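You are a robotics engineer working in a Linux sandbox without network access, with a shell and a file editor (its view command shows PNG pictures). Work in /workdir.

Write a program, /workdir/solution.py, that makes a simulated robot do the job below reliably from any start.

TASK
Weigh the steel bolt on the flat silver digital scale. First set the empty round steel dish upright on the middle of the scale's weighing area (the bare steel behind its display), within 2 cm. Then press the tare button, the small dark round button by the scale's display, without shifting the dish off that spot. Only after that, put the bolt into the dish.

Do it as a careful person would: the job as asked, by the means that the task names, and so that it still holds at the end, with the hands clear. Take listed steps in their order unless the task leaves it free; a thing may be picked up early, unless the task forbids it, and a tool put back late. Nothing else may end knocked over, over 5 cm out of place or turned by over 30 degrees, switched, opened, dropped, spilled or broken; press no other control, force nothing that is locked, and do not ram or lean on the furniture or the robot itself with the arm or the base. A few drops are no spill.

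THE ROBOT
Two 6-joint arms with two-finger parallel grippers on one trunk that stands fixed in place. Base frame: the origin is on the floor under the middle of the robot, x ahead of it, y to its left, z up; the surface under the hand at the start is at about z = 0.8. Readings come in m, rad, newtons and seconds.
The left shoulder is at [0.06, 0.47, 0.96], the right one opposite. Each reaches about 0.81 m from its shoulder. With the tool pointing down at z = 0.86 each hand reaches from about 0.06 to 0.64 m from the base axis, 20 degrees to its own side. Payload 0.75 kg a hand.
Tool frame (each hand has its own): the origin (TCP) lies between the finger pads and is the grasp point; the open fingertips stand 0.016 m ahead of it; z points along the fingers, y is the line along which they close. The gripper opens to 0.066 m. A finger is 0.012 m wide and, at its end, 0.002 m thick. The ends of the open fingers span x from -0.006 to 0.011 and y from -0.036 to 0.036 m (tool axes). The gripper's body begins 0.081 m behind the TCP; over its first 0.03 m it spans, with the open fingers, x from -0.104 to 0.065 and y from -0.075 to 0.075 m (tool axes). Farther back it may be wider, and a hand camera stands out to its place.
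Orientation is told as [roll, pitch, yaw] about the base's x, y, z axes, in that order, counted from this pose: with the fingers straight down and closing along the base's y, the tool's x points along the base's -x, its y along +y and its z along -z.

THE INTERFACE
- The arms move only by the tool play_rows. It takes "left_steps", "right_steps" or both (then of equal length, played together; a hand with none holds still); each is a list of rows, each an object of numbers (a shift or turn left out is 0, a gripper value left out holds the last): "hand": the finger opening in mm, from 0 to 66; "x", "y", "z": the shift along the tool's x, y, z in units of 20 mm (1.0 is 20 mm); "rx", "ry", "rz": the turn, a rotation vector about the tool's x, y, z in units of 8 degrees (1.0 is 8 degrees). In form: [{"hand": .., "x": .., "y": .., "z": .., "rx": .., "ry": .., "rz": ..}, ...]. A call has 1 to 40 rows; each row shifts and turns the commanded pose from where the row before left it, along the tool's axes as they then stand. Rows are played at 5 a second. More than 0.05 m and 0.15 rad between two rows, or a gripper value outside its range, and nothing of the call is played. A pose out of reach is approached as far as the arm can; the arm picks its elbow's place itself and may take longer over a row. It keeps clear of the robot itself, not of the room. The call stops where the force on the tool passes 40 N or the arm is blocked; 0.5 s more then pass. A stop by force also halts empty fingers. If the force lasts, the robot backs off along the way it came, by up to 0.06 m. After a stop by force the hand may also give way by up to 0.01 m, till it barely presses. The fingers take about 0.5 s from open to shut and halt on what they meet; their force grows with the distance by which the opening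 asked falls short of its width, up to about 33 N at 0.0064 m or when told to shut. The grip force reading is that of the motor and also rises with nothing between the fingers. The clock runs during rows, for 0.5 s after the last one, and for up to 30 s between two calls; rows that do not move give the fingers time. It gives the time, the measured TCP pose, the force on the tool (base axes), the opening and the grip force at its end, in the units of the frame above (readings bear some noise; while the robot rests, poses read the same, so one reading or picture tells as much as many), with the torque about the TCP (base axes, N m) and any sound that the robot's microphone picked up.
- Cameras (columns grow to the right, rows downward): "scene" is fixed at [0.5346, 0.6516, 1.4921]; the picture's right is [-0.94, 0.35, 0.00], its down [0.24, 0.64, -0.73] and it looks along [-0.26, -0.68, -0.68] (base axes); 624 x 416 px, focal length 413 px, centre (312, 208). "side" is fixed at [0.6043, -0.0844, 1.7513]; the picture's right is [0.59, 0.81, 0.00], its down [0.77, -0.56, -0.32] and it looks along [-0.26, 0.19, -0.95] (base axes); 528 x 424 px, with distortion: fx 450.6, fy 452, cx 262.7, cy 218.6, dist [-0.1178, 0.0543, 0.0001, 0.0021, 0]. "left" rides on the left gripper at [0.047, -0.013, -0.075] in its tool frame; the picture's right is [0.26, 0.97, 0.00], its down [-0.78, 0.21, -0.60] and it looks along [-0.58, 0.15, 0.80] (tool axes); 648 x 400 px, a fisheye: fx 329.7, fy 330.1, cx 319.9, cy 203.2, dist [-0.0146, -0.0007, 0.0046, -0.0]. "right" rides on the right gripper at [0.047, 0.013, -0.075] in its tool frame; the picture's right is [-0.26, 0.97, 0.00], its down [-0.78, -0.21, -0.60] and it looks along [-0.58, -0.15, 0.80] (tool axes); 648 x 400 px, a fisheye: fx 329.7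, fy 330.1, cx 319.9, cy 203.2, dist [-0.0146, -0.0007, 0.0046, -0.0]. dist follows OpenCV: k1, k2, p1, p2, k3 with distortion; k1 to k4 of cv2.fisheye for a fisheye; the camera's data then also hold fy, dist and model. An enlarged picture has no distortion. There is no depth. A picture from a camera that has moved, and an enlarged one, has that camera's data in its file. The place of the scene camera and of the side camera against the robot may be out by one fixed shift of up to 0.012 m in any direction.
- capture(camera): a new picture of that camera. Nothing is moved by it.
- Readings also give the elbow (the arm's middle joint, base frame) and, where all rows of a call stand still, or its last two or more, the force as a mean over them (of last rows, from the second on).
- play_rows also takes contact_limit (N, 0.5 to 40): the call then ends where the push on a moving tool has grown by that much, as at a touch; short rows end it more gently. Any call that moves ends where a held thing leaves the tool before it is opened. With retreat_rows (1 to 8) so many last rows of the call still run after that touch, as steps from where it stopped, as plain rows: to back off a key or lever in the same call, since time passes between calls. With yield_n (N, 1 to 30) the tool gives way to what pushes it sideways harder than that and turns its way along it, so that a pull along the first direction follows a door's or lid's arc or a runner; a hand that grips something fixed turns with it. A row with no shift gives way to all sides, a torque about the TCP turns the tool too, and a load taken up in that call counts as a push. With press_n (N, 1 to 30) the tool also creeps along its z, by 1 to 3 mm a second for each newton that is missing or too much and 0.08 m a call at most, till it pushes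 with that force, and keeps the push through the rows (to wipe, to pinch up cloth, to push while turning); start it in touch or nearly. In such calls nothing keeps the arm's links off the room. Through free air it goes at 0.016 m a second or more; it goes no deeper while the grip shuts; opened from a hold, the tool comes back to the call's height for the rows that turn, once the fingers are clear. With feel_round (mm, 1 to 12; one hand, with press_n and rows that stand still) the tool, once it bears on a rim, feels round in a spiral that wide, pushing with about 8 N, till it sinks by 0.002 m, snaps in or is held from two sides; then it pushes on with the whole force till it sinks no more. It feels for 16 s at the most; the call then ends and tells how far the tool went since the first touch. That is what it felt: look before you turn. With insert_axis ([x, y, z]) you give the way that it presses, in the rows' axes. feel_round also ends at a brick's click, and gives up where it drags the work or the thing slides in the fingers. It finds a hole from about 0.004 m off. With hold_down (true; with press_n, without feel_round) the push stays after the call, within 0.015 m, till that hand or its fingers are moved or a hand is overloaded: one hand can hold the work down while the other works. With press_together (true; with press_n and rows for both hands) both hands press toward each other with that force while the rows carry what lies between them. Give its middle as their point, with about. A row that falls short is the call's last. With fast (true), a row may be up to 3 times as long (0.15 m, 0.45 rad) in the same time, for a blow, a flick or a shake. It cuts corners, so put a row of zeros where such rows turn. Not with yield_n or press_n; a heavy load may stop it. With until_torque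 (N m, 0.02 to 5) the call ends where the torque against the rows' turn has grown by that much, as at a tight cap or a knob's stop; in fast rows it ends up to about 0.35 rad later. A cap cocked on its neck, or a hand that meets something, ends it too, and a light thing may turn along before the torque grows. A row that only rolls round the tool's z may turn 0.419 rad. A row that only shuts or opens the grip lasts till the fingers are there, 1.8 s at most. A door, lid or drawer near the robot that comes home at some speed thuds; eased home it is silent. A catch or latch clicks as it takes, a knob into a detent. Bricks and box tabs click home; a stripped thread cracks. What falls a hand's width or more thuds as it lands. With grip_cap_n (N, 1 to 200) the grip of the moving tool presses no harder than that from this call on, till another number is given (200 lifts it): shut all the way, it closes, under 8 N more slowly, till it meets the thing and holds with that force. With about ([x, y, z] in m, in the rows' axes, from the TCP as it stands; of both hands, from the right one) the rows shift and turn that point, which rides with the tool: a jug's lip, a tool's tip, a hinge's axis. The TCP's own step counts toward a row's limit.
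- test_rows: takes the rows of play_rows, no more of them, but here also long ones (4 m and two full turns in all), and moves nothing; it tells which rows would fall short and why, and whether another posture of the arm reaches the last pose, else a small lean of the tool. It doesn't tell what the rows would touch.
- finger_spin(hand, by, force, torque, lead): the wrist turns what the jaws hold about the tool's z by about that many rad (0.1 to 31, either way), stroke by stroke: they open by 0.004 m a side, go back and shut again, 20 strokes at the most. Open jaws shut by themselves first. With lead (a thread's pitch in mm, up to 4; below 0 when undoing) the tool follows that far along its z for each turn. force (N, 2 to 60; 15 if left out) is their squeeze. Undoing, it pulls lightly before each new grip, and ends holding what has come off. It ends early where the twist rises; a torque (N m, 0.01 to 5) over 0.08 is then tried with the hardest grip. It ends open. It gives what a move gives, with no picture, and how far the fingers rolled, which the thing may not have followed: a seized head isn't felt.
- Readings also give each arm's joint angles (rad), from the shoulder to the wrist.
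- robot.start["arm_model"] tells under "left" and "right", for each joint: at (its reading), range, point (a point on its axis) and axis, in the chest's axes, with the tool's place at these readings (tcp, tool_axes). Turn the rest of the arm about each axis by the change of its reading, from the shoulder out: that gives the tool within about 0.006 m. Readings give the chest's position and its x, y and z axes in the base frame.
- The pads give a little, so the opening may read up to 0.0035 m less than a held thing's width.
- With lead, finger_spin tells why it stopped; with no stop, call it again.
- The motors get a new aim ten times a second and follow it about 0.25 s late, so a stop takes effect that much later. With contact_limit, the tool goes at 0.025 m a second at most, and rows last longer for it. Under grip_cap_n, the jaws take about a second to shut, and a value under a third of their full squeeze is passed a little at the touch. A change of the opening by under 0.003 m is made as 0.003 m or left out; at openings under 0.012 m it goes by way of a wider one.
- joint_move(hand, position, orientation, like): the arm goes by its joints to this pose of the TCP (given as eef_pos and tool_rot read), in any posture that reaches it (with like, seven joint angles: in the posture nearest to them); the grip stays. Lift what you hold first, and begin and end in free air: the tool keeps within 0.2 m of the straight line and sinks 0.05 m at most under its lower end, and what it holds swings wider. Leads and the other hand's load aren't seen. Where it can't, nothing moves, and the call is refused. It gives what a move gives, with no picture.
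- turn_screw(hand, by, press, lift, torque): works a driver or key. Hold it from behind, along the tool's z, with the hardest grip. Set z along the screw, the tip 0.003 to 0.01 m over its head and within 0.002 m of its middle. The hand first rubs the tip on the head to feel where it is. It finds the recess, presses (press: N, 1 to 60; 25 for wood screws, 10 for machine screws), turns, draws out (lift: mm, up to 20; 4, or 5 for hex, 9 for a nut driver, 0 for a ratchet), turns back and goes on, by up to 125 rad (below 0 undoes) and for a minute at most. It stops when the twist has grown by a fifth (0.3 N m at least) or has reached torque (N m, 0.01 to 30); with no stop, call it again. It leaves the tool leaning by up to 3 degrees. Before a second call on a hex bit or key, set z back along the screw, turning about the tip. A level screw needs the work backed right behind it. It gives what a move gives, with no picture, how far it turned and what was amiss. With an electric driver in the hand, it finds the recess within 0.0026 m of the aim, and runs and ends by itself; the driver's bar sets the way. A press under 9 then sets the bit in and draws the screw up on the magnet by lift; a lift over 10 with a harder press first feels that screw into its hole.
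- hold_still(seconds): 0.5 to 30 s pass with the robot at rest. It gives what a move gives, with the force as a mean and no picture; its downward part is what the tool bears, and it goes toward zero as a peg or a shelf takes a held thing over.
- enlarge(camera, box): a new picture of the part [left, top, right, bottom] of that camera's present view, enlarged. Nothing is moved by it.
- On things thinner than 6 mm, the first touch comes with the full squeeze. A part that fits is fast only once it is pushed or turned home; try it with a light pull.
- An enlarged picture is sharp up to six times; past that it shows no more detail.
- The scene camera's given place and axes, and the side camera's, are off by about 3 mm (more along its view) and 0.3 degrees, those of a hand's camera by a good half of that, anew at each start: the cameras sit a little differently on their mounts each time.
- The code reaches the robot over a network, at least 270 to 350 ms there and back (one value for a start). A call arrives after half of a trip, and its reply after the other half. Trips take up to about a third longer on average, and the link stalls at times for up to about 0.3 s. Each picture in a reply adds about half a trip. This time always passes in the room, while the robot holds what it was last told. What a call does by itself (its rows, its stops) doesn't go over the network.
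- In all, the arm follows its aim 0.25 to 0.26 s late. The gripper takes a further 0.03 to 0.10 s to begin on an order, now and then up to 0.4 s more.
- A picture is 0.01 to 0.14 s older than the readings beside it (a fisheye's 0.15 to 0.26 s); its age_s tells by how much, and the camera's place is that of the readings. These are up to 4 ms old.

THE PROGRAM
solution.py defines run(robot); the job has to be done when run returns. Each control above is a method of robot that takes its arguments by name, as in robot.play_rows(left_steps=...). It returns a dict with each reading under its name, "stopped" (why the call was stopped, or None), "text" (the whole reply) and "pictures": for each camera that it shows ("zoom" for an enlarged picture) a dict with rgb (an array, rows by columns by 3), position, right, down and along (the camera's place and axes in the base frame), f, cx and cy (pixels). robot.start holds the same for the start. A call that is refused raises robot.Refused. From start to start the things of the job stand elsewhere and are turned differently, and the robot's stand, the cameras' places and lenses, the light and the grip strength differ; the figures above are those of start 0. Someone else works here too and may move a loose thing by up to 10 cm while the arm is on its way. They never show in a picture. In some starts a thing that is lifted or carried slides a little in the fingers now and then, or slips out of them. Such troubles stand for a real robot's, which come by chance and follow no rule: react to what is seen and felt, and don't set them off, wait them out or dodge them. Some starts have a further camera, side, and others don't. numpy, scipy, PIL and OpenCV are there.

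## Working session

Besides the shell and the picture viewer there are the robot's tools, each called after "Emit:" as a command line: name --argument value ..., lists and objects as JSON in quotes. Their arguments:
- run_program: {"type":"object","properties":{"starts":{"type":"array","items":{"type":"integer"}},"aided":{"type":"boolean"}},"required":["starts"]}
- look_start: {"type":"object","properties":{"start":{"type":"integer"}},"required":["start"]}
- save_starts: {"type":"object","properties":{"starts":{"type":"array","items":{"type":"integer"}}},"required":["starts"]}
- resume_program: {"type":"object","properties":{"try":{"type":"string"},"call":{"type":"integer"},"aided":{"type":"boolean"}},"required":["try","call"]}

Start 0 reads:
time_s: 0.0
left_eef_pos: [0.3298, 0.1285, 1.0498]
left_tool_rot: [0.009, 0.009, -0.002]
left_contact_force: [-0.8, -0.1, -0.6]
left_moment: [-0.01, 0.0, -0.05]
left_opening: 0.066
left_gripper_force: 0.0
left_joint angles: [0.902, 0.272, 0.0, 1.244, 0.002, 1.637, 0.899]
left_elbow: [0.1461, 0.362, 1.233]
right_eef_pos: [0.2611, -0.1267, 1.0776]
right_tool_rot: [-0.01, 0.005, 0.0]
right_contact_force: [-0.5, 1.0, 0.9]
right_moment: [-0.03, -0.01, -0.02]
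right_opening: 0.066
right_gripper_force: 0.0
right_joint angles: [1.04, 0.143, 0.0, 1.332, 0.0, 1.679, 1.04]
right_elbow: [0.1111, -0.382, 1.248]
chest position: [-0.0001, -0.0, 0.9601]
chest axes: [[1.0, -0.0002, 0.0], [0.0002, 1.0, 0.0], [0.0, 0.0, 1.0]]
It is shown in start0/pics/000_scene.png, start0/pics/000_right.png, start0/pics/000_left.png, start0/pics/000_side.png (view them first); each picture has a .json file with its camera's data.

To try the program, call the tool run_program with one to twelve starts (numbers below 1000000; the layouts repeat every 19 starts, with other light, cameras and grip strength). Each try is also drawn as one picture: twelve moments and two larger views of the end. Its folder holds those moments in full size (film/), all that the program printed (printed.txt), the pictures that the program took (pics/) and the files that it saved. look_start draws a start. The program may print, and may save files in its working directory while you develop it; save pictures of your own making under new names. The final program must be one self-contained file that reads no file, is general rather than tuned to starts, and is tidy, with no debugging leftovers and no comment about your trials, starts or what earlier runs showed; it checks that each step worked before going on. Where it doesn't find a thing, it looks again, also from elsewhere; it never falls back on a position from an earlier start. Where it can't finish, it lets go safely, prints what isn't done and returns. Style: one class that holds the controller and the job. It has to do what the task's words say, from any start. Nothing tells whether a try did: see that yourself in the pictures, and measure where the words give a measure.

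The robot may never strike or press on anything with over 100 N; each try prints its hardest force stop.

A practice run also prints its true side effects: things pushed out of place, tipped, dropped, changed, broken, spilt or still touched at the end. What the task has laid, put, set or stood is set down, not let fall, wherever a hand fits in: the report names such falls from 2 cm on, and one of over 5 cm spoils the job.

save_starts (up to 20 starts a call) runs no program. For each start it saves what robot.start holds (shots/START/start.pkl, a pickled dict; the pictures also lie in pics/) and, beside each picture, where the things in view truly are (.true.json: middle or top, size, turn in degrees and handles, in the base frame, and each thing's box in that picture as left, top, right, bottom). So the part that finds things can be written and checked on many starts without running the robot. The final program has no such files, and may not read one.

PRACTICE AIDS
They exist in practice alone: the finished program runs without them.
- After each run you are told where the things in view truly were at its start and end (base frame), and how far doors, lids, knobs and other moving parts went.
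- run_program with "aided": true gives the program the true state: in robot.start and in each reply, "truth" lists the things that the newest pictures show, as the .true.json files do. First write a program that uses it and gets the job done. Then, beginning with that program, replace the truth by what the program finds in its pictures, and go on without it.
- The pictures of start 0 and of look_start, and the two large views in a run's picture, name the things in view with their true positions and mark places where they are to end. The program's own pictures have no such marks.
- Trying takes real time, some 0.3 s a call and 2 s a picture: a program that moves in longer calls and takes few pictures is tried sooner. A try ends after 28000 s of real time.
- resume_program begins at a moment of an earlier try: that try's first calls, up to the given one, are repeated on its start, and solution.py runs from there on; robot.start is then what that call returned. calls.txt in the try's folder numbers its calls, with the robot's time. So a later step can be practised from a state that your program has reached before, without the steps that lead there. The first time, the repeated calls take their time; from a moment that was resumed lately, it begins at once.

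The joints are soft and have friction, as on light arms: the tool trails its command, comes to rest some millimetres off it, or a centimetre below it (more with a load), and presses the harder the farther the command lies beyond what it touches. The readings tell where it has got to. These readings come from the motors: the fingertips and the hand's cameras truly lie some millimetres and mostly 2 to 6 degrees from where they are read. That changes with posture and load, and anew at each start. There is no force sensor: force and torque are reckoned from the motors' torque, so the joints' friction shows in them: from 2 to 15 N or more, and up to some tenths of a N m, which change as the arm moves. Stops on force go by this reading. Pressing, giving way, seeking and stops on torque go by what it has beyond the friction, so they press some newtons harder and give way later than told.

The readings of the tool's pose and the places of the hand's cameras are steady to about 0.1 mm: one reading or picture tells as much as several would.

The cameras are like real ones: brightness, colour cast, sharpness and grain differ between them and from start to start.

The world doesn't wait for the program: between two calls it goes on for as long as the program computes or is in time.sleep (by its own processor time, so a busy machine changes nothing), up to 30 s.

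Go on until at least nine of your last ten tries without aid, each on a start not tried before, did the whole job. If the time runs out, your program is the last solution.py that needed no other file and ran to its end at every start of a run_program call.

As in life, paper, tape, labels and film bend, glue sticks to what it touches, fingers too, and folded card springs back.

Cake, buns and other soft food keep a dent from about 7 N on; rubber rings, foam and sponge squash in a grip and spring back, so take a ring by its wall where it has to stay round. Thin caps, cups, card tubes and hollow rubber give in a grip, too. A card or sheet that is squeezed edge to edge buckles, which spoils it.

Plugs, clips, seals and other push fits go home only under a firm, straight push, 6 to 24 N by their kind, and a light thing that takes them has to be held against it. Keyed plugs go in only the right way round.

```bash
cd /workdir; ls -laR . | head -50; cat start0/pics/*.json; nproc; python3 -c "import cv2, scipy, numpy; print(cv2.__version__, scipy.__version__, numpy.__version__)"
```

```text
.:
total 16
drwxr-xr-x  4 agent agent 4096 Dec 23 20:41 .
drwxr-xr-x 22 root  root  4096 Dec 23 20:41 ..
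drwxr-xr-x  2 agent agent 4096 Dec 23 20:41 pics
drwxr-xr-x  3 agent agent 4096 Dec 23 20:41 start0

./pics:
total 8
drwxr-xr-x 2 agent agent 4096 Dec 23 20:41 .
drwxr-xr-x 4 agent agent 4096 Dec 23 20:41 ..

./start0:
total 12
drwxr-xr-x 3 agent agent 4096 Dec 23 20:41 .
drwxr-xr-x 4 agent agent 4096 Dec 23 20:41 ..
drwxr-xr-x 2 agent agent 4096 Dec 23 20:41 pics

./start0/pics:
total 1468
drwxr-xr-x 2 agent agent   4096 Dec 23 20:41 .
drwxr-xr-x 3 agent agent   4096 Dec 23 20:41 ..
-rw-r--r-- 1 agent agent    272 Jan  1  1970 000_left.json
-rw-r--r-- 1 agent agent 403605 Jan  1  1970 000_left.png
-rw-r--r-- 1 agent agent    275 Jan  1  1970 000_right.json
-rw-r--r-- 1 agent agent 345086 Jan  1  1970 000_right.png
-rw-r--r-- 1 agent agent    195 Jan  1  1970 000_scene.json
-rw-r--r-- 1 agent agent 372904 Jan  1  1970 000_scene.png
-rw-r--r-- 1 agent agent    274 Jan  1  1970 000_side.json
-rw-r--r-- 1 agent agent 346942 Jan  1  1970 000_side.png
{"position": [0.2838, 0.115, 1.1256], "right": [-0.2543, 0.9671, 0.0089], "down": [0.7801, 0.1997, 0.5929], "along": [0.5716, 0.1578, -0.8052], "f": 329.7, "cx": 319.9, "cy": 203.2, "fy": 330.1, "dist": [-0.0146, -0.0007, 0.0046, -0.0], "model": "fisheye", "age_s": 0.199}{"position": [0.2146, -0.1137, 1.1524], "right": [0.256, 0.9666, -0.0126], "down": [0.7785, -0.1984, 0.5954], "along": [0.5731, -0.1622, -0.8033], "f": 329.7, "cx": 319.9, "cy": 203.2, "fy": 330.1, "dist": [-0.0146, -0.0007, 0.0046, -0.0], "model": "fisheye", "age_s": 0.201}{"position": [0.5346, 0.6516, 1.4921], "right": [-0.9358, 0.3524, 0.0], "down": [0.241, 0.64, -0.7296], "along": [-0.2571, -0.6828, -0.6839], "f": 413.4, "cx": 312.0, "cy": 208.0, "age_s": 0.026}{"position": [0.6043, -0.0844, 1.7513], "right": [0.5897, 0.8076, 0.0], "down": [0.7656, -0.5591,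 -0.3182], "along": [-0.257, 0.1876, -0.948], "f": 450.6, "cx": 262.7, "cy": 218.6, "fy": 452.0, "dist": [-0.1178, 0.0543, 0.0001, 0.0021, 0], "model": "radial", "age_s": 0.043}2
4.12.0 1.16.1 2.3.5
```

View /workdir/start0/pics/000_scene.png

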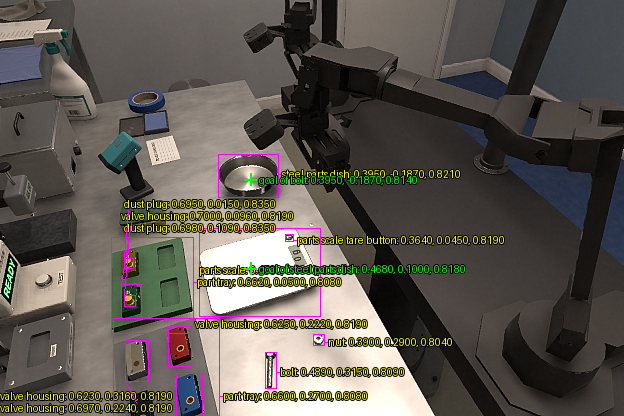

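View /workdir/start0/pics/000_side.png

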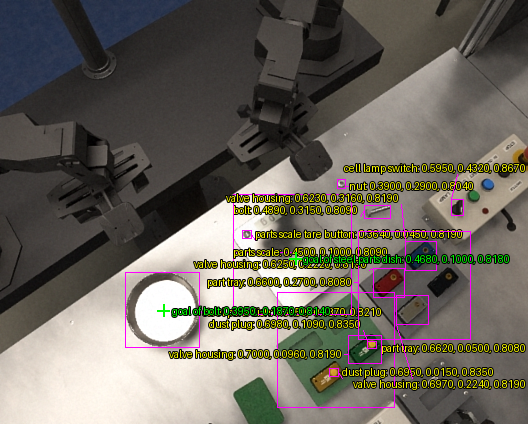

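View /workdir/start0/pics/000_left.png

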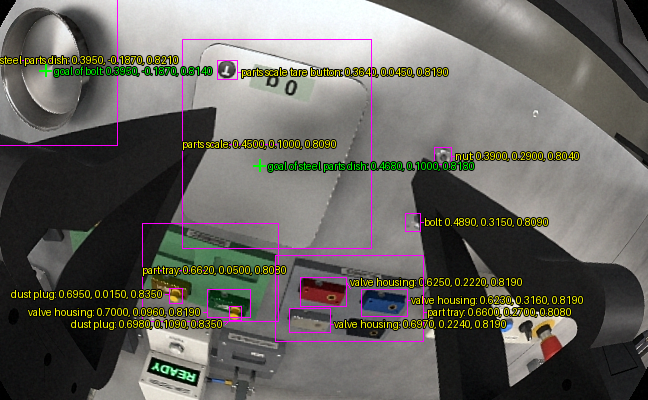

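View /workdir/start0/pics/000_right.png

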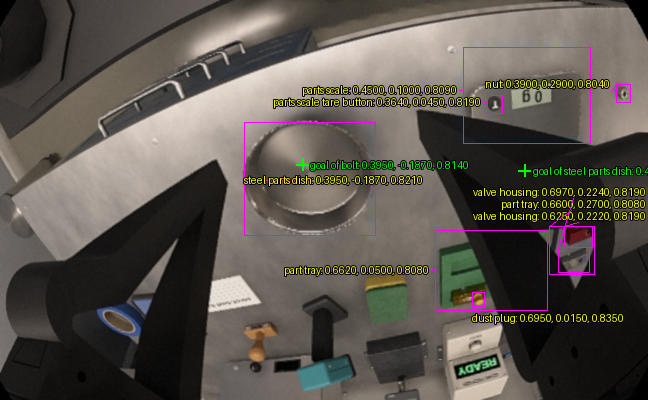

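Emit:
save_starts --starts '[0,1,2,3,4,5,6,7,8,9,10,11,12,13,14,15,16,17,18,19]'

```text
shots/0: start.pkl, pics/000_scene.true.json, pics/000_right.true.json, pics/000_left.true.json, pics/000_side.true.json
shots/1: start.pkl, pics/000_scene.true.json, pics/000_right.true.json, pics/000_left.true.json, pics/000_side.true.json
shots/2: start.pkl, pics/000_scene.true.json, pics/000_right.true.json, pics/000_left.true.json, pics/000_side.true.json
shots/3: start.pkl, pics/000_scene.true.json, pics/000_right.true.json, pics/000_left.true.json, pics/000_side.true.json
shots/4: start.pkl, pics/000_scene.true.json, pics/000_right.true.json, pics/000_left.true.json, pics/000_side.true.json
shots/5: start.pkl, pics/000_scene.true.json, pics/000_right.true.json, pics/000_left.true.json, pics/000_side.true.json
shots/6: start.pkl, pics/000_scene.true.json, pics/000_right.true.json, pics/000_left.true.json, pics/000_side.true.json
shots/7: start.pkl, pics/000_scene.true.json, pics/000_right.true.json, pics/000_left.true.json, pics/000_side.true.json
shots/8: start.pkl, pics/000_scene.true.json, pics/000_right.true.json, pics/000_left.true.json, pics/000_side.true.json
shots/9: start.pkl, pics/000_scene.true.json, pics/000_right.true.json, pics/000_left.true.json, pics/000_side.true.json
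shots/10: start.pkl, pics/000_scene.true.json, pics/000_right.true.json, pics/000_left.true.json, pics/000_side.true.json
shots/11: start.pkl, pics/000_scene.true.json, pics/000_right.true.json, pics/000_left.true.json, pics/000_side.true.json
shots/12: start.pkl, pics/000_scene.true.json, pics/000_right.true.json, pics/000_left.true.json, pics/000_side.true.json
shots/13: start.pkl, pics/000_scene.true.json, pics/000_right.true.json, pics/000_left.true.json, pics/000_side.true.json
shots/14: start.pkl, pics/000_scene.true.json, pics/000_right.true.json, pics/000_left.true.json, pics/000_side.true.json
shots/15: start.pkl, pics/000_scene.true.json, pics/000_right.true.json, pics/000_left.true.json, pics/000_side.true.json
shots/16: start.pkl, pics/000_scene.true.json, pics/000_right.true.json, pics/000_left.true.json, pics/000_side.true.json
shots/17: start.pkl, pics/000_scene.true.json, pics/000_right.true.json, pics/000_left.true.json, pics/000_side.true.json
shots/18: start.pkl, pics/000_scene.true.json, pics/000_right.true.json, pics/000_left.true.json, pics/000_side.true.json
shots/19: start.pkl, pics/000_scene.true.json, pics/000_right.true.json, pics/000_left.true.json, pics/000_side.true.json
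```

```bash
cd /workdir; ls shots/0 shots/0/pics; cat shots/0/pics/000_scene.true.json; echo; python3 -c "
import pickle
d=pickle.load(open('shots/0/start.pkl','rb'))
for k,v in d.items():
    if k=='pictures':
        for c,p in v.items(): print(c,{kk:(vv if kk!='rgb' else vv.shape) for kk,vv in p.items()})
    else: print(k,':',v)
"
```

```text
shots/0:
pics
start.pkl

shots/0/pics:
000_left.json
000_left.png
000_left.true.json
000_right.json
000_right.png
000_right.true.json
000_scene.json
000_scene.png
000_scene.true.json
000_side.json
000_side.png
000_side.true.json
{"time_s": 0.0, "things": [{"name": "steel parts dish", "centre": [0.395, -0.187, 0.821], "size": [0.15, 0.146, 0.042], "yaw": -95.0, "tilt": 0, "foot_top_z": [0.8, 0.842], "box": [218, 154, 278, 197]}, {"name": "parts scale pan", "top": [0.468, 0.1, 0.818], "size": [0.146, 0.14], "yaw": -90.0}, {"name": "parts scale tare button", "centre": [0.364, 0.045, 0.819], "handles": [[0.364, 0.045, 0.821]], "moves": "slides", "axis": [0.0, 0.0, -1.0], "now": -0.0, "shut_open": [0.0, 0.002], "box": [285, 234, 293, 241]}, {"name": "bolt", "centre": [0.489, 0.315, 0.809], "size": [0.058, 0.02, 0.017], "yaw": 70.0, "tilt": 0, "foot_top_z": [0.8, 0.817], "box": [265, 352, 276, 388]}, {"name": "screw dish", "top": [0.395, -0.187, 0.814], "size": [0.094, 0.094], "yaw": -95.0}, {"name": "parts scale", "centre": [0.45, 0.1, 0.809], "size": [0.17, 0.22, 0.018], "yaw": -90.0, "tilt": 0, "foot_top_z": [0.8, 0.818], "box": [199, 228, 320, 316]}, {"name": "nut", "centre": [0.39, 0.29, 0.804], "size": [0.019, 0.016, 0.008], "yaw": -90.0, "tilt": 0, "foot_top_z": [0.8, 0.808], "box": [313, 334, 324, 345]}, {"name": "valve housing", "centre": [0.625, 0.222, 0.819], "size": [0.06, 0.028, 0.022], "yaw": -89.0, "tilt": 0, "foot_top_z":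 [0.808, 0.83], "box": [168, 326, 191, 366]}, {"name": "valve housing", "centre": [0.623, 0.316, 0.819], "size": [0.06, 0.028, 0.022], "yaw": -89.0, "tilt": 0, "foot_top_z": [0.808, 0.83], "box": [176, 373, 202, 416]}, {"name": "part tray", "centre": [0.662, 0.05, 0.808], "size": [0.19, 0.144, 0.016], "yaw": -92.0, "tilt": 0, "foot_top_z": [0.8, 0.816], "box": [111, 237, 193, 333]}, {"name": "dust plug", "centre": [0.698, 0.109, 0.835], "size": [0.015, 0.015, 0.021], "yaw": -92.0, "tilt": 0, "foot_top_z": [0.824, 0.845], "box": [124, 295, 135, 306]}, {"name": "part tray", "centre": [0.66, 0.27, 0.808], "size": [0.19, 0.144, 0.016], "yaw": -89.0, "tilt": 0, "foot_top_z": [0.8, 0.816], "box": [113, 318, 219, 416]}, {"name": "valve housing", "centre": [0.7, 0.096, 0.819], "size": [0.06, 0.028, 0.022], "yaw": -92.0, "tilt": 0, "foot_top_z": [0.808, 0.83], "box": [121, 284, 141, 318]}, {"name": "dust plug", "centre": [0.695, 0.015, 0.835], "size": [0.015, 0.015, 0.021], "yaw": -92.0, "tilt": 0, "foot_top_z": [0.824, 0.845], "box": [124, 258, 133, 268]}, {"name": "cell lamp switch", "centre": [0.595, 0.432, 0.867], "handles": [[0.595, 0.432, 0.874]], "moves": "turns", "axis": [0.0, 0.0, -1.0], "pivot": [0.595, 0.432, 0.855], "now": 90.0, "shut_open": [0.0, 90.0]}, {"name": "valve housing", "centre": [0.697, 0.224, 0.819], "size": [0.06, 0.028, 0.022], "yaw": -89.0, "tilt": 0, "foot_top_z": [0.808, 0.83], "box": [125, 340, 148, 381]}]}
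stopped : None
text : time_s: 0.0
left_eef_pos: [0.3298, 0.1285, 1.0498]
left_tool_rot: [0.009, 0.009, -0.002]
left_contact_force: [-0.8, -0.1, -0.6]
left_moment: [-0.01, 0.0, -0.05]
left_opening: 0.066
left_gripper_force: 0.0
left_joint angles: [0.902, 0.272, 0.0, 1.244, 0.002, 1.637, 0.899]
left_elbow: [0.1461, 0.362, 1.233]
right_eef_pos: [0.2611, -0.1267, 1.0776]
right_tool_rot: [-0.01, 0.005, 0.0]
right_contact_force: [-0.5, 1.0, 0.9]
right_moment: [-0.03, -0.01, -0.02]
right_opening: 0.066
right_gripper_force: 0.0
right_joint angles: [1.04, 0.143, 0.0, 1.332, 0.0, 1.679, 1.04]
right_elbow: [0.1111, -0.382, 1.248]
chest position: [-0.0001, -0.0, 0.9601]
chest axes: [[1.0, -0.0002, 0.0], [0.0002, 1.0, 0.0], [0.0, 0.0, 1.0]]
time_s : 0.0
left_eef_pos : [0.3298, 0.1285, 1.0498]
left_tool_rot : [0.009, 0.009, -0.002]
left_contact_force : [-0.8, -0.1, -0.6]
left_moment : [-0.01, 0.0, -0.05]
left_opening : 0.066
left_gripper_force : 0.0
left_joint angles : [0.902, 0.272, 0.0, 1.244, 0.002, 1.637, 0.899]
left_elbow : [0.1461, 0.362, 1.233]
right_eef_pos : [0.2611, -0.1267, 1.0776]
right_tool_rot : [-0.01, 0.005, 0.0]
right_contact_force : [-0.5, 1.0, 0.9]
right_moment : [-0.03, -0.01, -0.02]
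right_opening : 0.066
right_gripper_force : 0.0
right_joint angles : [1.04, 0.143, 0.0, 1.332, 0.0, 1.679, 1.04]
right_elbow : [0.1111, -0.382, 1.248]
chest position : [-0.0001, -0.0, 0.9601]
chest axes : [[1.0, -0.0002, 0.0], [0.0002, 1.0, 0.0], [0.0, 0.0, 1.0]]
scene {'position': array([0.5346, 0.6516, 1.4921]), 'right': array([-0.9358,  0.3524,  0.    ]), 'down': array([ 0.241 ,  0.64  , -0.7296]), 'along': array([-0.2571, -0.6828, -0.6839]), 'f': 413.4, 'cx': 312.0, 'cy': 208.0, 'age_s': 0.026, 'rgb': (416, 624, 3)}
right {'position': array([ 0.2146, -0.1137,  1.1524]), 'right': array([ 0.256 ,  0.9666, -0.0126]), 'down': array([ 0.7785, -0.1984,  0.5954]), 'along': array([ 0.5731, -0.1622, -0.8033]), 'f': 329.7, 'cx': 319.9, 'cy': 203.2, 'fy': 330.1, 'dist': array([-0.0146, -0.0007,  0.0046, -0.    ]), 'model': 'fisheye', 'age_s': 0.201, 'rgb': (400, 648, 3)}
left {'position': array([0.2838, 0.115 , 1.1256]), 'right': array([-0.2543,  0.9671,  0.0089]), 'down': array([0.7801, 0.1997, 0.5929]), 'along': array([ 0.5716,  0.1578, -0.8052]), 'f': 329.7, 'cx': 319.9, 'cy': 203.2, 'fy': 330.1, 'dist': array([-0.0146, -0.0007,  0.0046, -0.    ]), 'model': 'fisheye', 'age_s': 0.199, 'rgb': (400, 648, 3)}
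side {'position': array([ 0.6043, -0.0844,  1.7513]), 'right': array([0.5897, 0.8076, 0.    ]), 'down': array([ 0.7656, -0.5591, -0.3182]), 'along': array([-0.257 ,  0.1876, -0.948 ]), 'f': 450.6, 'cx': 262.7, 'cy': 218.6, 'fy': 452.0, 'dist': array([-1.178e-01,  5.430e-02,  1.000e-04,  2.100e-03,  0.000e+00]), 'model': 'radial', 'age_s': 0.043, 'rgb': (424, 528, 3)}
arm_model : {'left': {'at': [0.90164, 0.27192, 0.0, 1.2439, 0.00157, 1.63799, 0.89954], 'range': [[-3.05433, 3.05433], [-1.81514, 1.22173], [0.0, 0.0], [0.03491, 3.10669], [-3.05433, 3.05433], [-1.8326, 2.19911], [-3.05433, 3.05433]], 'point': [[0.06, 0.47, -0.0481], [0.06, 0.47, 0.0], [0.06, 0.47, 0.0], [0.1455, 0.3618, 0.273], [0.2694, 0.2052, 0.284], [0.3313, 0.1269, 0.2895], [0.3304, 0.1277, 0.1848]], 'axis': [[0.0, 0.0, -1.0], [0.7844, 0.6203, 0.0], [0.0, 0.0, 0.0], [0.7844, 0.6203, 0.0], [-0.6193, 0.7832, -0.055], [0.7844, 0.6202, -0.0016], [0.0088, -0.0085, 0.9999]], 'slides': [False, False, False, False, False, False, False], 'tcp': [0.3297, 0.1285, 0.0898], 'tool_axes': [[-1.0, 0.0014, 0.008], [0.0015, 1.0, 0.0085], [-0.008, 0.0085, -0.9999]]}, 'right': {'at': [1.04109, 0.14312, 0.0, 1.33134, 0.00017, 1.67953, 1.04022], 'range': [[-3.05433, 3.05433], [-1.81514, 1.22173], [0.0, 0.0], [0.03491, 3.10669], [-3.05433, 3.05433], [-1.8326, 2.19911], [-3.05433, 3.05433]], 'point': [[0.06, -0.47, -0.048], [0.06, -0.47, 0.0], [0.06, -0.47, 0.0], [0.1114, -0.3822, 0.2884], [0.212, -0.2104, 0.3077], [0.2623, -0.1245, 0.3173], [0.2616, -0.1256, 0.2126]], 'axis': [[0.0, 0.0, 1.0], [-0.8629, 0.5053, 0.0], [0.0, 0.0, 0.0], [-0.8629, 0.5053, 0.0], [0.503, 0.8589, 0.0962], [-0.8629, 0.5053, 0.0002], [-0.0065, -0.0106, -0.9999]], 'slides': [False, False, False, False, False, False, False], 'tcp': [0.2611, -0.1267, 0.1176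], 'tool_axes': [[-1.0, -0.0001, 0.0057], [-0.0001, 0.9999, -0.0106], [-0.0057, -0.0106, -0.9999]]}}
```

```bash
cd /workdir; mkdir -p dev; cat > dev/summ.py <<'E'
import pickle,json,glob,numpy as np,sys
for s in sorted(int(p.split('/')[1]) for p in glob.glob('shots/*')):
    d=pickle.load(open(f'shots/{s}/start.pkl','rb'))
    T={}
    names=set()
    for c in d['pictures']:
        for t in json.load(open(f'shots/{s}/pics/000_{c}.true.json'))['things']:
            T.setdefault(t['name'],t); names.add(t['name'])
    print('==',s,list(d['pictures']),d['left_eef_pos'],d['right_eef_pos'],d['chest position'], d['pictures']['scene']['position'],d['pictures']['scene']['f'])
    for n in T:
        if n in('valve housing','part tray','dust plug','cell lamp switch'):continue
        t=T[n]; print('   ',n,t.get('centre',t.get('top')),t.get('size'),t.get('yaw'),t.get('foot_top_z'))
E
python3 dev/summ.py
```

```text
== 0 ['scene', 'right', 'left', 'side'] [0.3298, 0.1285, 1.0498] [0.2611, -0.1267, 1.0776] [-0.0001, -0.0, 0.9601] [0.5346 0.6516 1.4921] 413.4
    steel parts dish [0.395, -0.187, 0.821] [0.15, 0.146, 0.042] -95.0 [0.8, 0.842]
    parts scale pan [0.468, 0.1, 0.818] [0.146, 0.14] -90.0 None
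    parts scale tare button [0.364, 0.045, 0.819] None None None
    bolt [0.489, 0.315, 0.809] [0.058, 0.02, 0.017] 70.0 [0.8, 0.817]
    screw dish [0.395, -0.187, 0.814] [0.094, 0.094] -95.0 None
    parts scale [0.45, 0.1, 0.809] [0.17, 0.22, 0.018] -90.0 [0.8, 0.818]
    nut [0.39, 0.29, 0.804] [0.019, 0.016, 0.008] -90.0 [0.8, 0.808]
== 1 ['scene', 'right', 'left', 'side'] [0.3254, 0.1416, 1.0485] [0.3298, -0.1289, 1.0277] [0.0002, 0.0, 0.9601] [0.8259 0.2646 1.5451] 458.0
    steel parts dish [0.42, -0.2, 0.821] [0.15, 0.146, 0.042] -139.0 [0.8, 0.842]
    parts scale pan [0.456, 0.05, 0.818] [0.146, 0.14] -90.0 None
    parts scale tare button [0.352, -0.005, 0.819] None None None
    bolt [0.521, 0.205, 0.809] [0.058, 0.02, 0.017] -57.0 [0.8, 0.817]
    screw dish [0.42, -0.2, 0.814] [0.094, 0.094] -139.0 None
    nut [0.378, 0.24, 0.804] [0.019, 0.016, 0.008] -90.0 [0.8, 0.808]
    parts scale [0.438, 0.05, 0.809] [0.17, 0.22, 0.018] -90.0 [0.8, 0.818]
    sponge [0.648, -0.19, 0.816] None None None
    code reader [0.662, -0.299, 0.883] [0.093, 0.055, 0.166] -160.0 [0.8, 0.966]
    start button [0.545, 0.432, 0.862] None None None
== 2 ['scene', 'right', 'left', 'side'] [0.3142, 0.1643, 1.0645] [0.3255, -0.1384, 1.0278] [-0.0, 0.0001, 0.9602] [ 0.5744 -0.4832  1.4888] 475.6
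    steel parts dish [0.39, -0.132, 0.821] [0.15, 0.146, 0.042] 179.0 [0.8, 0.842]
    parts scale pan [0.458, 0.05, 0.818] [0.146, 0.14] -90.0 None
    parts scale tare button [0.354, -0.005, 0.819] None None None
    bolt [0.458, 0.304, 0.809] [0.058, 0.02, 0.017] -80.0 [0.8, 0.817]
    screw dish [0.39, -0.132, 0.814] [0.094, 0.094] 179.0 None
    nut [0.38, 0.24, 0.804] [0.019, 0.016, 0.008] -90.0 [0.8, 0.808]
    parts scale [0.44, 0.05, 0.809] [0.17, 0.22, 0.018] -90.0 [0.8, 0.818]
    sponge [0.65, -0.19, 0.816] None None None
    code reader [0.664, -0.299, 0.883] [0.093, 0.055, 0.166] -160.0 [0.8, 0.966]
    start button [0.545, 0.432, 0.862] None None None
== 3 ['scene', 'right', 'left', 'side'] [0.3478, 0.0673, 1.0261] [0.2893, -0.2038, 1.1057] [-0.0002, -0.0, 0.9602] [ 0.445  -0.733   1.3967] 489.6
    steel parts dish [0.332, -0.245, 0.821] [0.15, 0.146, 0.042] 106.0 [0.8, 0.842]
    parts scale pan [0.321, 0.05, 0.818] [0.146, 0.14] -90.0 None
    parts scale tare button [0.217, -0.005, 0.819] None None None
    bolt [0.341, 0.21, 0.809] [0.058, 0.02, 0.017] -64.0 [0.8, 0.817]
    screw dish [0.332, -0.245, 0.814] [0.094, 0.094] 106.0 None
    parts scale [0.303, 0.05, 0.809] [0.17, 0.22, 0.018] -90.0 [0.8, 0.818]
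    nut [0.243, 0.24, 0.804] [0.019, 0.016, 0.008] -90.0 [0.8, 0.808]
== 4 ['scene', 'right', 'left', 'side'] [0.3541, 0.0166, 1.0263] [0.3881, -0.312, 1.1014] [0.0, -0.0, 0.96] [ 0.7422 -0.5491  1.4259] 472.7
    steel parts dish [0.321, -0.282, 0.821] [0.15, 0.146, 0.042] 69.0 [0.8, 0.842]
    parts scale pan [0.317, 0.0, 0.818] [0.146, 0.14] -90.0 None
    parts scale tare button [0.213, -0.055, 0.819] None None None
    bolt [0.354, 0.187, 0.809] [0.058, 0.02, 0.017] -79.0 [0.8, 0.817]
    screw dish [0.321, -0.282, 0.814] [0.094, 0.094] 69.0 None
    parts scale [0.299, 0.0, 0.809] [0.17, 0.22, 0.018] -90.0 [0.8, 0.818]
    code reader [0.523, -0.349, 0.883] [0.093, 0.055, 0.166] -160.0 [0.8, 0.966]
    nut [0.239, 0.19, 0.804] [0.019, 0.016, 0.008] -90.0 [0.8, 0.808]
== 5 ['scene', 'right', 'left', 'side'] [0.3459, 0.0778, 1.0268] [0.3463, -0.2347, 1.0617] [0.0001, 0.0001, 0.96] [ 0.896  -0.3402  1.6136] 489.8
    steel parts dish [0.454, -0.282, 0.821] [0.15, 0.146, 0.042] -65.0 [0.8, 0.842]
    parts scale pan [0.532, 0.0, 0.818] [0.146, 0.14] -90.0 None
    parts scale tare button [0.428, -0.055, 0.819] None None None
    bolt [0.583, 0.262, 0.81] [0.058, 0.02, 0.017] 105.0 [0.8, 0.82]
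    screw dish [0.454, -0.282, 0.814] [0.094, 0.094] -65.0 None
    nut [0.454, 0.19, 0.804] [0.019, 0.016, 0.008] -90.0 [0.8, 0.808]
    parts scale [0.514, 0.0, 0.809] [0.17, 0.22, 0.018] -90.0 [0.8, 0.818]
    start button [0.595, 0.382, 0.862] None None None
    code reader [0.738, -0.349, 0.883] [0.093, 0.055, 0.166] -160.0 [0.8, 0.966]
== 6 ['scene', 'right', 'left', 'side'] [0.3324, 0.1234, 1.0272] [0.308, -0.175, 1.09] [0.0, -0.0, 0.9599] [0.7438 0.2065 1.5476] 511.9
    steel parts dish [0.373, -0.138, 0.821] [0.15, 0.146, 0.042] -92.0 [0.8, 0.842]
    parts scale pan [0.452, 0.05, 0.818] [0.146, 0.14] -90.0 None
    parts scale tare button [0.348, -0.005, 0.819] None None None
    bolt [0.329, 0.181, 0.809] [0.058, 0.02, 0.017] -51.0 [0.8, 0.817]
    screw dish [0.373, -0.138, 0.814] [0.094, 0.094] -92.0 None
    parts scale [0.434, 0.05, 0.809] [0.17, 0.22, 0.018] -90.0 [0.8, 0.818]
    nut [0.374, 0.24, 0.804] [0.019, 0.016, 0.008] -90.0 [0.8, 0.808]
    start button [0.545, 0.432, 0.862] None None None
    code reader [0.658, -0.299, 0.883] [0.093, 0.055, 0.166] -160.0 [0.8, 0.966]
== 7 ['scene', 'right', 'left', 'side'] [0.3328, 0.1211, 1.0283] [0.3061, -0.1783, 1.1112] [0.0, -0.0001, 0.9601] [ 0.8687 -0.046   1.6225] 571.5
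    steel parts dish [0.459, -0.241, 0.821] [0.15, 0.146, 0.042] -167.0 [0.8, 0.842]
    parts scale pan [0.475, 0.05, 0.818] [0.146, 0.14] -90.0 None
    parts scale tare button [0.371, -0.005, 0.819] None None None
    bolt [0.45, 0.226, 0.809] [0.058, 0.02, 0.017] 14.0 [0.8, 0.817]
    screw dish [0.459, -0.241, 0.814] [0.094, 0.094] -167.0 None
    parts scale [0.457, 0.05, 0.809] [0.17, 0.22, 0.018] -90.0 [0.8, 0.818]
    nut [0.397, 0.24, 0.804] [0.019, 0.016, 0.008] -90.0 [0.8, 0.808]
    start button [0.595, 0.432, 0.862] None None None
== 8 ['scene', 'right', 'left', 'side'] [0.3684, 0.1991, 1.0279] [0.3337, -0.1182, 1.0483] [-0.0001, 0.0, 0.96] [ 0.6442 -0.4114  1.6269] 403.8
    steel parts dish [0.41, -0.177, 0.821] [0.15, 0.146, 0.042] 47.0 [0.8, 0.842]
    parts scale pan [0.427, 0.1, 0.818] [0.146, 0.14] -90.0 None
    parts scale tare button [0.323, 0.045, 0.819] None None None
    bolt [0.335, 0.335, 0.809] [0.058, 0.02, 0.017] -26.0 [0.8, 0.817]
    screw dish [0.41, -0.177, 0.814] [0.094, 0.094] 47.0 None
    parts scale [0.409, 0.1, 0.809] [0.17, 0.22, 0.018] -90.0 [0.8, 0.818]
    nut [0.349, 0.29, 0.804] [0.019, 0.016, 0.008] -90.0 [0.8, 0.808]
    code reader [0.633, -0.249, 0.883] [0.093, 0.055, 0.166] -160.0 [0.8, 0.966]
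    sponge [0.619, -0.14, 0.816] None None None
== 9 ['scene', 'right', 'left', 'side'] [0.3272, 0.1354, 1.0277] [0.3241, -0.1429, 1.0494] [-0.0, -0.0001, 0.9601] [0.8482 0.5576 1.4237] 444.7
    steel parts dish [0.467, -0.234, 0.821] [0.15, 0.146, 0.042] -38.0 [0.8, 0.842]
    parts scale pan [0.479, 0.1, 0.818] [0.146, 0.14] -90.0 None
    parts scale tare button [0.375, 0.045, 0.819] None None None
    bolt [0.558, 0.302, 0.809] [0.058, 0.02, 0.017] -125.0 [0.8, 0.817]
    screw dish [0.467, -0.234, 0.814] [0.094, 0.094] -38.0 None
    parts scale [0.461, 0.1, 0.809] [0.17, 0.22, 0.018] -90.0 [0.8, 0.818]
    nut [0.401, 0.29, 0.804] [0.019, 0.016, 0.008] -90.0 [0.8, 0.808]
    code reader [0.685, -0.249, 0.883] [0.093, 0.055, 0.166] -160.0 [0.8, 0.966]
    sponge [0.671, -0.14, 0.816] None None None
    route card [0.54, -0.42, 0.801] [0.127, 0.076, 0.002] -87.0 [0.8, 0.802]
== 10 ['scene', 'right', 'left', 'side'] [0.3482, 0.0668, 1.0271] [0.2907, -0.2027, 1.1395] [-0.0001, -0.0001, 0.96] [ 0.7405 -0.2921  1.6263] 483.6
    steel parts dish [0.364, -0.262, 0.821] [0.15, 0.146, 0.042] -48.0 [0.8, 0.842]
    parts scale pan [0.434, 0.0, 0.818] [0.146, 0.14] -90.0 None
    parts scale tare button [0.33, -0.055, 0.819] None None None
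    bolt [0.422, 0.146, 0.809] [0.058, 0.02, 0.017] -69.0 [0.8, 0.817]
    screw dish [0.364, -0.262, 0.814] [0.094, 0.094] -48.0 None
    parts scale [0.416, 0.0, 0.809] [0.17, 0.22, 0.018] -90.0 [0.8, 0.818]
    nut [0.356, 0.19, 0.804] [0.019, 0.016, 0.008] -90.0 [0.8, 0.808]
== 11 ['scene', 'right', 'left', 'side'] [0.2727, 0.1, 1.0895] [0.3555, -0.2208, 1.0764] [0.0, 0.0, 0.96] [ 0.7577 -0.6018  1.4118] 482.1
    steel parts dish [0.416, -0.279, 0.821] [0.15, 0.146, 0.042] 93.0 [0.8, 0.842]
    parts scale pan [0.436, 0.05, 0.818] [0.146, 0.14] -90.0 None
    parts scale tare button [0.332, -0.005, 0.819] None None None
    bolt [0.503, 0.22, 0.809] [0.058, 0.02, 0.017] -167.0 [0.8, 0.817]
    screw dish [0.416, -0.279, 0.814] [0.094, 0.094] 93.0 None
    parts scale [0.418, 0.05, 0.809] [0.17, 0.22, 0.018] -90.0 [0.8, 0.818]
    nut [0.358, 0.24, 0.804] [0.019, 0.016, 0.008] -90.0 [0.8, 0.808]
    code reader [0.642, -0.299, 0.883] [0.093, 0.055, 0.166] -160.0 [0.8, 0.966]
    sponge [0.628, -0.19, 0.816] None None None
    route card [0.54, -0.47, 0.801] [0.127, 0.076, 0.002] -87.0 [0.8, 0.802]
    rubber stamp [0.65, -0.44, 0.839] [0.062, 0.032, 0.078] -86.0 [0.8, 0.878]
== 12 ['scene', 'right', 'left', 'side'] [0.2807, 0.0736, 1.0627] [0.3221, -0.2674, 1.0826] [-0.0002, -0.0, 0.96] [0.8341 0.2188 1.5447] 571.5
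    steel parts dish [0.444, -0.245, 0.821] [0.15, 0.146, 0.042] -122.0 [0.8, 0.842]
    parts scale pan [0.482, 0.0, 0.818] [0.146, 0.14] -90.0 None
    parts scale tare button [0.378, -0.055, 0.819] None None None
    bolt [0.357, 0.132, 0.809] [0.058, 0.02, 0.017] 61.0 [0.8, 0.817]
    screw dish [0.444, -0.245, 0.814] [0.094, 0.094] -122.0 None
    nut [0.404, 0.19, 0.804] [0.019, 0.016, 0.008] -90.0 [0.8, 0.808]
    parts scale [0.464, 0.0, 0.809] [0.17, 0.22, 0.018] -90.0 [0.8, 0.818]
    code reader [0.688, -0.349, 0.883] [0.093, 0.055, 0.166] -160.0 [0.8, 0.966]
    route card [0.54, -0.52, 0.801] [0.127, 0.076, 0.002] -87.0 [0.8, 0.802]
    sponge [0.674, -0.24, 0.816] None None None
== 13 ['scene', 'right', 'left', 'side'] [0.3206, 0.1513, 1.0288] [0.2727, -0.0988, 1.0661] [-0.0001, 0.0001, 0.96] [-0.3019 -0.5438  1.4359] 571.5
    steel parts dish [0.291, -0.229, 0.821] [0.15, 0.146, 0.042] -155.0 [0.8, 0.842]
    parts scale pan [0.321, 0.1, 0.818] [0.146, 0.14] -90.0 None
    parts scale tare button [0.217, 0.045, 0.819] None None None
    bolt [0.401, 0.301, 0.809] [0.058, 0.02, 0.017] -84.0 [0.8, 0.817]
    screw dish [0.291, -0.229, 0.814] [0.094, 0.094] -155.0 None
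    parts scale [0.303, 0.1, 0.809] [0.17, 0.22, 0.018] -90.0 [0.8, 0.818]
    nut [0.243, 0.29, 0.804] [0.019, 0.016, 0.008] -90.0 [0.8, 0.808]
    code reader [0.527, -0.249, 0.883] [0.093, 0.055, 0.166] -160.0 [0.8, 0.966]
== 14 ['scene', 'right', 'left', 'side'] [0.2728, 0.0995, 1.0604] [0.32, -0.1523, 1.0666] [-0.0, -0.0, 0.96] [ 0.689  -0.5804  1.421 ] 464.9
    steel parts dish [0.417, -0.214, 0.821] [0.15, 0.146, 0.042] 1.0 [0.8, 0.842]
    parts scale pan [0.414, 0.1, 0.818] [0.146, 0.14] -90.0 None
    parts scale tare button [0.31, 0.045, 0.819] None None None
    bolt [0.468, 0.36, 0.809] [0.058, 0.02, 0.017] 133.0 [0.8, 0.817]
    screw dish [0.417, -0.214, 0.814] [0.094, 0.094] 1.0 None
    parts scale [0.396, 0.1, 0.809] [0.17, 0.22, 0.018] -90.0 [0.8, 0.818]
    nut [0.336, 0.29, 0.804] [0.019, 0.016, 0.008] -90.0 [0.8, 0.808]
    code reader [0.62, -0.249, 0.883] [0.093, 0.055, 0.166] -160.0 [0.8, 0.966]
    sponge [0.606, -0.14, 0.816] None None None
    route card [0.54, -0.42, 0.801] [0.127, 0.076, 0.002] -87.0 [0.8, 0.802]
== 15 ['scene', 'right', 'left', 'side'] [0.2807, 0.0727, 1.0826] [0.3071, -0.1764, 1.1139] [0.0001, 0.0, 0.9598] [ 0.6801 -0.3455  1.5208] 530.5
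    steel parts dish [0.308, -0.182, 0.821] [0.15, 0.146, 0.042] -97.0 [0.8, 0.842]
    parts scale pan [0.332, 0.0, 0.818] [0.146, 0.14] -90.0 None
    parts scale tare button [0.228, -0.055, 0.819] None None None
    bolt [0.389, 0.212, 0.809] [0.058, 0.02, 0.017] -136.0 [0.8, 0.817]
    screw dish [0.308, -0.182, 0.814] [0.094, 0.094] -97.0 None
    parts scale [0.314, 0.0, 0.809] [0.17, 0.22, 0.018] -90.0 [0.8, 0.818]
    nut [0.254, 0.19, 0.804] [0.019, 0.016, 0.008] -90.0 [0.8, 0.808]
    code reader [0.538, -0.349, 0.883] [0.093, 0.055, 0.166] -160.0 [0.8, 0.966]
    sponge [0.524, -0.24, 0.816] None None None
== 16 ['scene', 'right', 'left', 'side'] [0.2856, 0.0551, 1.0876] [0.3684, -0.1981, 1.0288] [-0.0001, -0.0001, 0.9601] [0.4922 0.4899 1.5897] 478.6
    steel parts dish [0.487, -0.269, 0.821] [0.15, 0.146, 0.042] -6.0 [0.8, 0.842]
    parts scale pan [0.44, 0.05, 0.818] [0.146, 0.14] -90.0 None
    parts scale tare button [0.336, -0.005, 0.819] None None None
    bolt [0.479, 0.174, 0.809] [0.058, 0.02, 0.017] -6.0 [0.8, 0.817]
    screw dish [0.487, -0.269, 0.814] [0.094, 0.094] -6.0 None
    parts scale [0.422, 0.05, 0.809] [0.17, 0.22, 0.018] -90.0 [0.8, 0.818]
    code reader [0.646, -0.299, 0.883] [0.093, 0.055, 0.166] -160.0 [0.8, 0.966]
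    sponge [0.632, -0.19, 0.816] None None None
    nut [0.362, 0.24, 0.804] [0.019, 0.016, 0.008] -90.0 [0.8, 0.808]
    route card [0.54, -0.47, 0.801] [0.127, 0.076, 0.002] -87.0 [0.8, 0.802]
    rubber stamp [0.65, -0.44, 0.839] [0.062, 0.032, 0.078] -86.0 [0.8, 0.878]
== 17 ['scene', 'right', 'left', 'side'] [0.3216, 0.1485, 1.0283] [0.3704, -0.1953, 1.0272] [-0.0001, -0.0, 0.9601] [0.7254 0.3711 1.643 ] 425.0
    steel parts dish [0.44, -0.19, 0.821] [0.15, 0.146, 0.042] -140.0 [0.8, 0.842]
    parts scale pan [0.488, 0.05, 0.818] [0.146, 0.14] -90.0 None
    parts scale tare button [0.384, -0.005, 0.819] None None None
    bolt [0.527, 0.301, 0.809] [0.058, 0.02, 0.017] 150.0 [0.8, 0.817]
    screw dish [0.44, -0.19, 0.814] [0.094, 0.094] -140.0 None
    nut [0.41, 0.24, 0.804] [0.019, 0.016, 0.008] -90.0 [0.8, 0.808]
    parts scale [0.47, 0.05, 0.809] [0.17, 0.22, 0.018] -90.0 [0.8, 0.818]
    code reader [0.694, -0.299, 0.883] [0.093, 0.055, 0.166] -160.0 [0.8, 0.966]
    sponge [0.68, -0.19, 0.816] None None None
    route card [0.59, -0.47, 0.801] [0.127, 0.076, 0.002] -87.0 [0.8, 0.802]
== 18 ['scene', 'right', 'left', 'side'] [0.3736, 0.1894, 1.0277] [0.3452, -0.0784, 1.0265] [0.0, -0.0002, 0.96] [-0.2036  0.3704  1.7051] 488.6
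    steel parts dish [0.322, -0.17, 0.821] [0.15, 0.146, 0.042] 135.0 [0.8, 0.842]
    parts scale pan [0.32, 0.1, 0.818] [0.146, 0.14] -90.0 None
    parts scale tare button [0.216, 0.045, 0.819] None None None
    bolt [0.248, 0.378, 0.809] [0.058, 0.02, 0.017] -43.0 [0.8, 0.817]
    screw dish [0.322, -0.17, 0.814] [0.094, 0.094] 135.0 None
    parts scale [0.302, 0.1, 0.809] [0.17, 0.22, 0.018] -90.0 [0.8, 0.818]
    sponge [0.512, -0.14, 0.816] None None None
    nut [0.242, 0.29, 0.804] [0.019, 0.016, 0.008] -90.0 [0.8, 0.808]
    code reader [0.526, -0.249, 0.883] [0.093, 0.055, 0.166] -160.0 [0.8, 0.966]
== 19 ['scene', 'right', 'left', 'side'] [0.3283, 0.1307, 1.0282] [0.3381, -0.1051, 1.027] [0.0001, 0.0001, 0.96] [0.7084 0.5208 1.5312] 418.2
    steel parts dish [0.395, -0.187, 0.821] [0.15, 0.146, 0.042] -95.0 [0.8, 0.842]
    parts scale pan [0.468, 0.1, 0.818] [0.146, 0.14] -90.0 None
    parts scale tare button [0.364, 0.045, 0.819] None None None
    bolt [0.489, 0.315, 0.809] [0.058, 0.02, 0.017] 70.0 [0.8, 0.817]
    screw dish [0.395, -0.187, 0.814] [0.094, 0.094] -95.0 None
    parts scale [0.45, 0.1, 0.809] [0.17, 0.22, 0.018] -90.0 [0.8, 0.818]
    nut [0.39, 0.29, 0.804] [0.019, 0.016, 0.008] -90.0 [0.8, 0.808]
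    sponge [0.66, -0.14, 0.816] None None None
    code reader [0.674, -0.249, 0.883] [0.093, 0.055, 0.166] -160.0 [0.8, 0.966]
```

```bash
cd /workdir; cat > dev/mont.py <<'E'
import pickle,numpy as np,cv2,sys
cam=sys.argv[1]; ss=[int(x) for x in sys.argv[3:]]
ims=[]
for s in ss:
    d=pickle.load(open(f'shots/{s}/start.pkl','rb'))
    im=cv2.cvtColor(d['pictures'][cam]['rgb'],cv2.COLOR_RGB2BGR).copy()
    c=np.zeros((430,650,3),np.uint8); c[:im.shape[0],:im.shape[1]]=im[:430,:650]
    cv2.putText(c,str(s),(5,25),0,0.8,(0,255,255),2); ims.append(c)
while len(ims)%3: ims.append(ims[0]*0)
cv2.imwrite(sys.argv[2],np.vstack([np.hstack(ims[i:i+3]) for i in range(0,len(ims),3)]))
E
python3 dev/mont.py scene dev/m1.png 0 1 2 3 4 5 6 7 8; python3 dev/mont.py scene dev/m2.png 9 10 11 12 13 14 15 16 17
```

```text
(no output)
```

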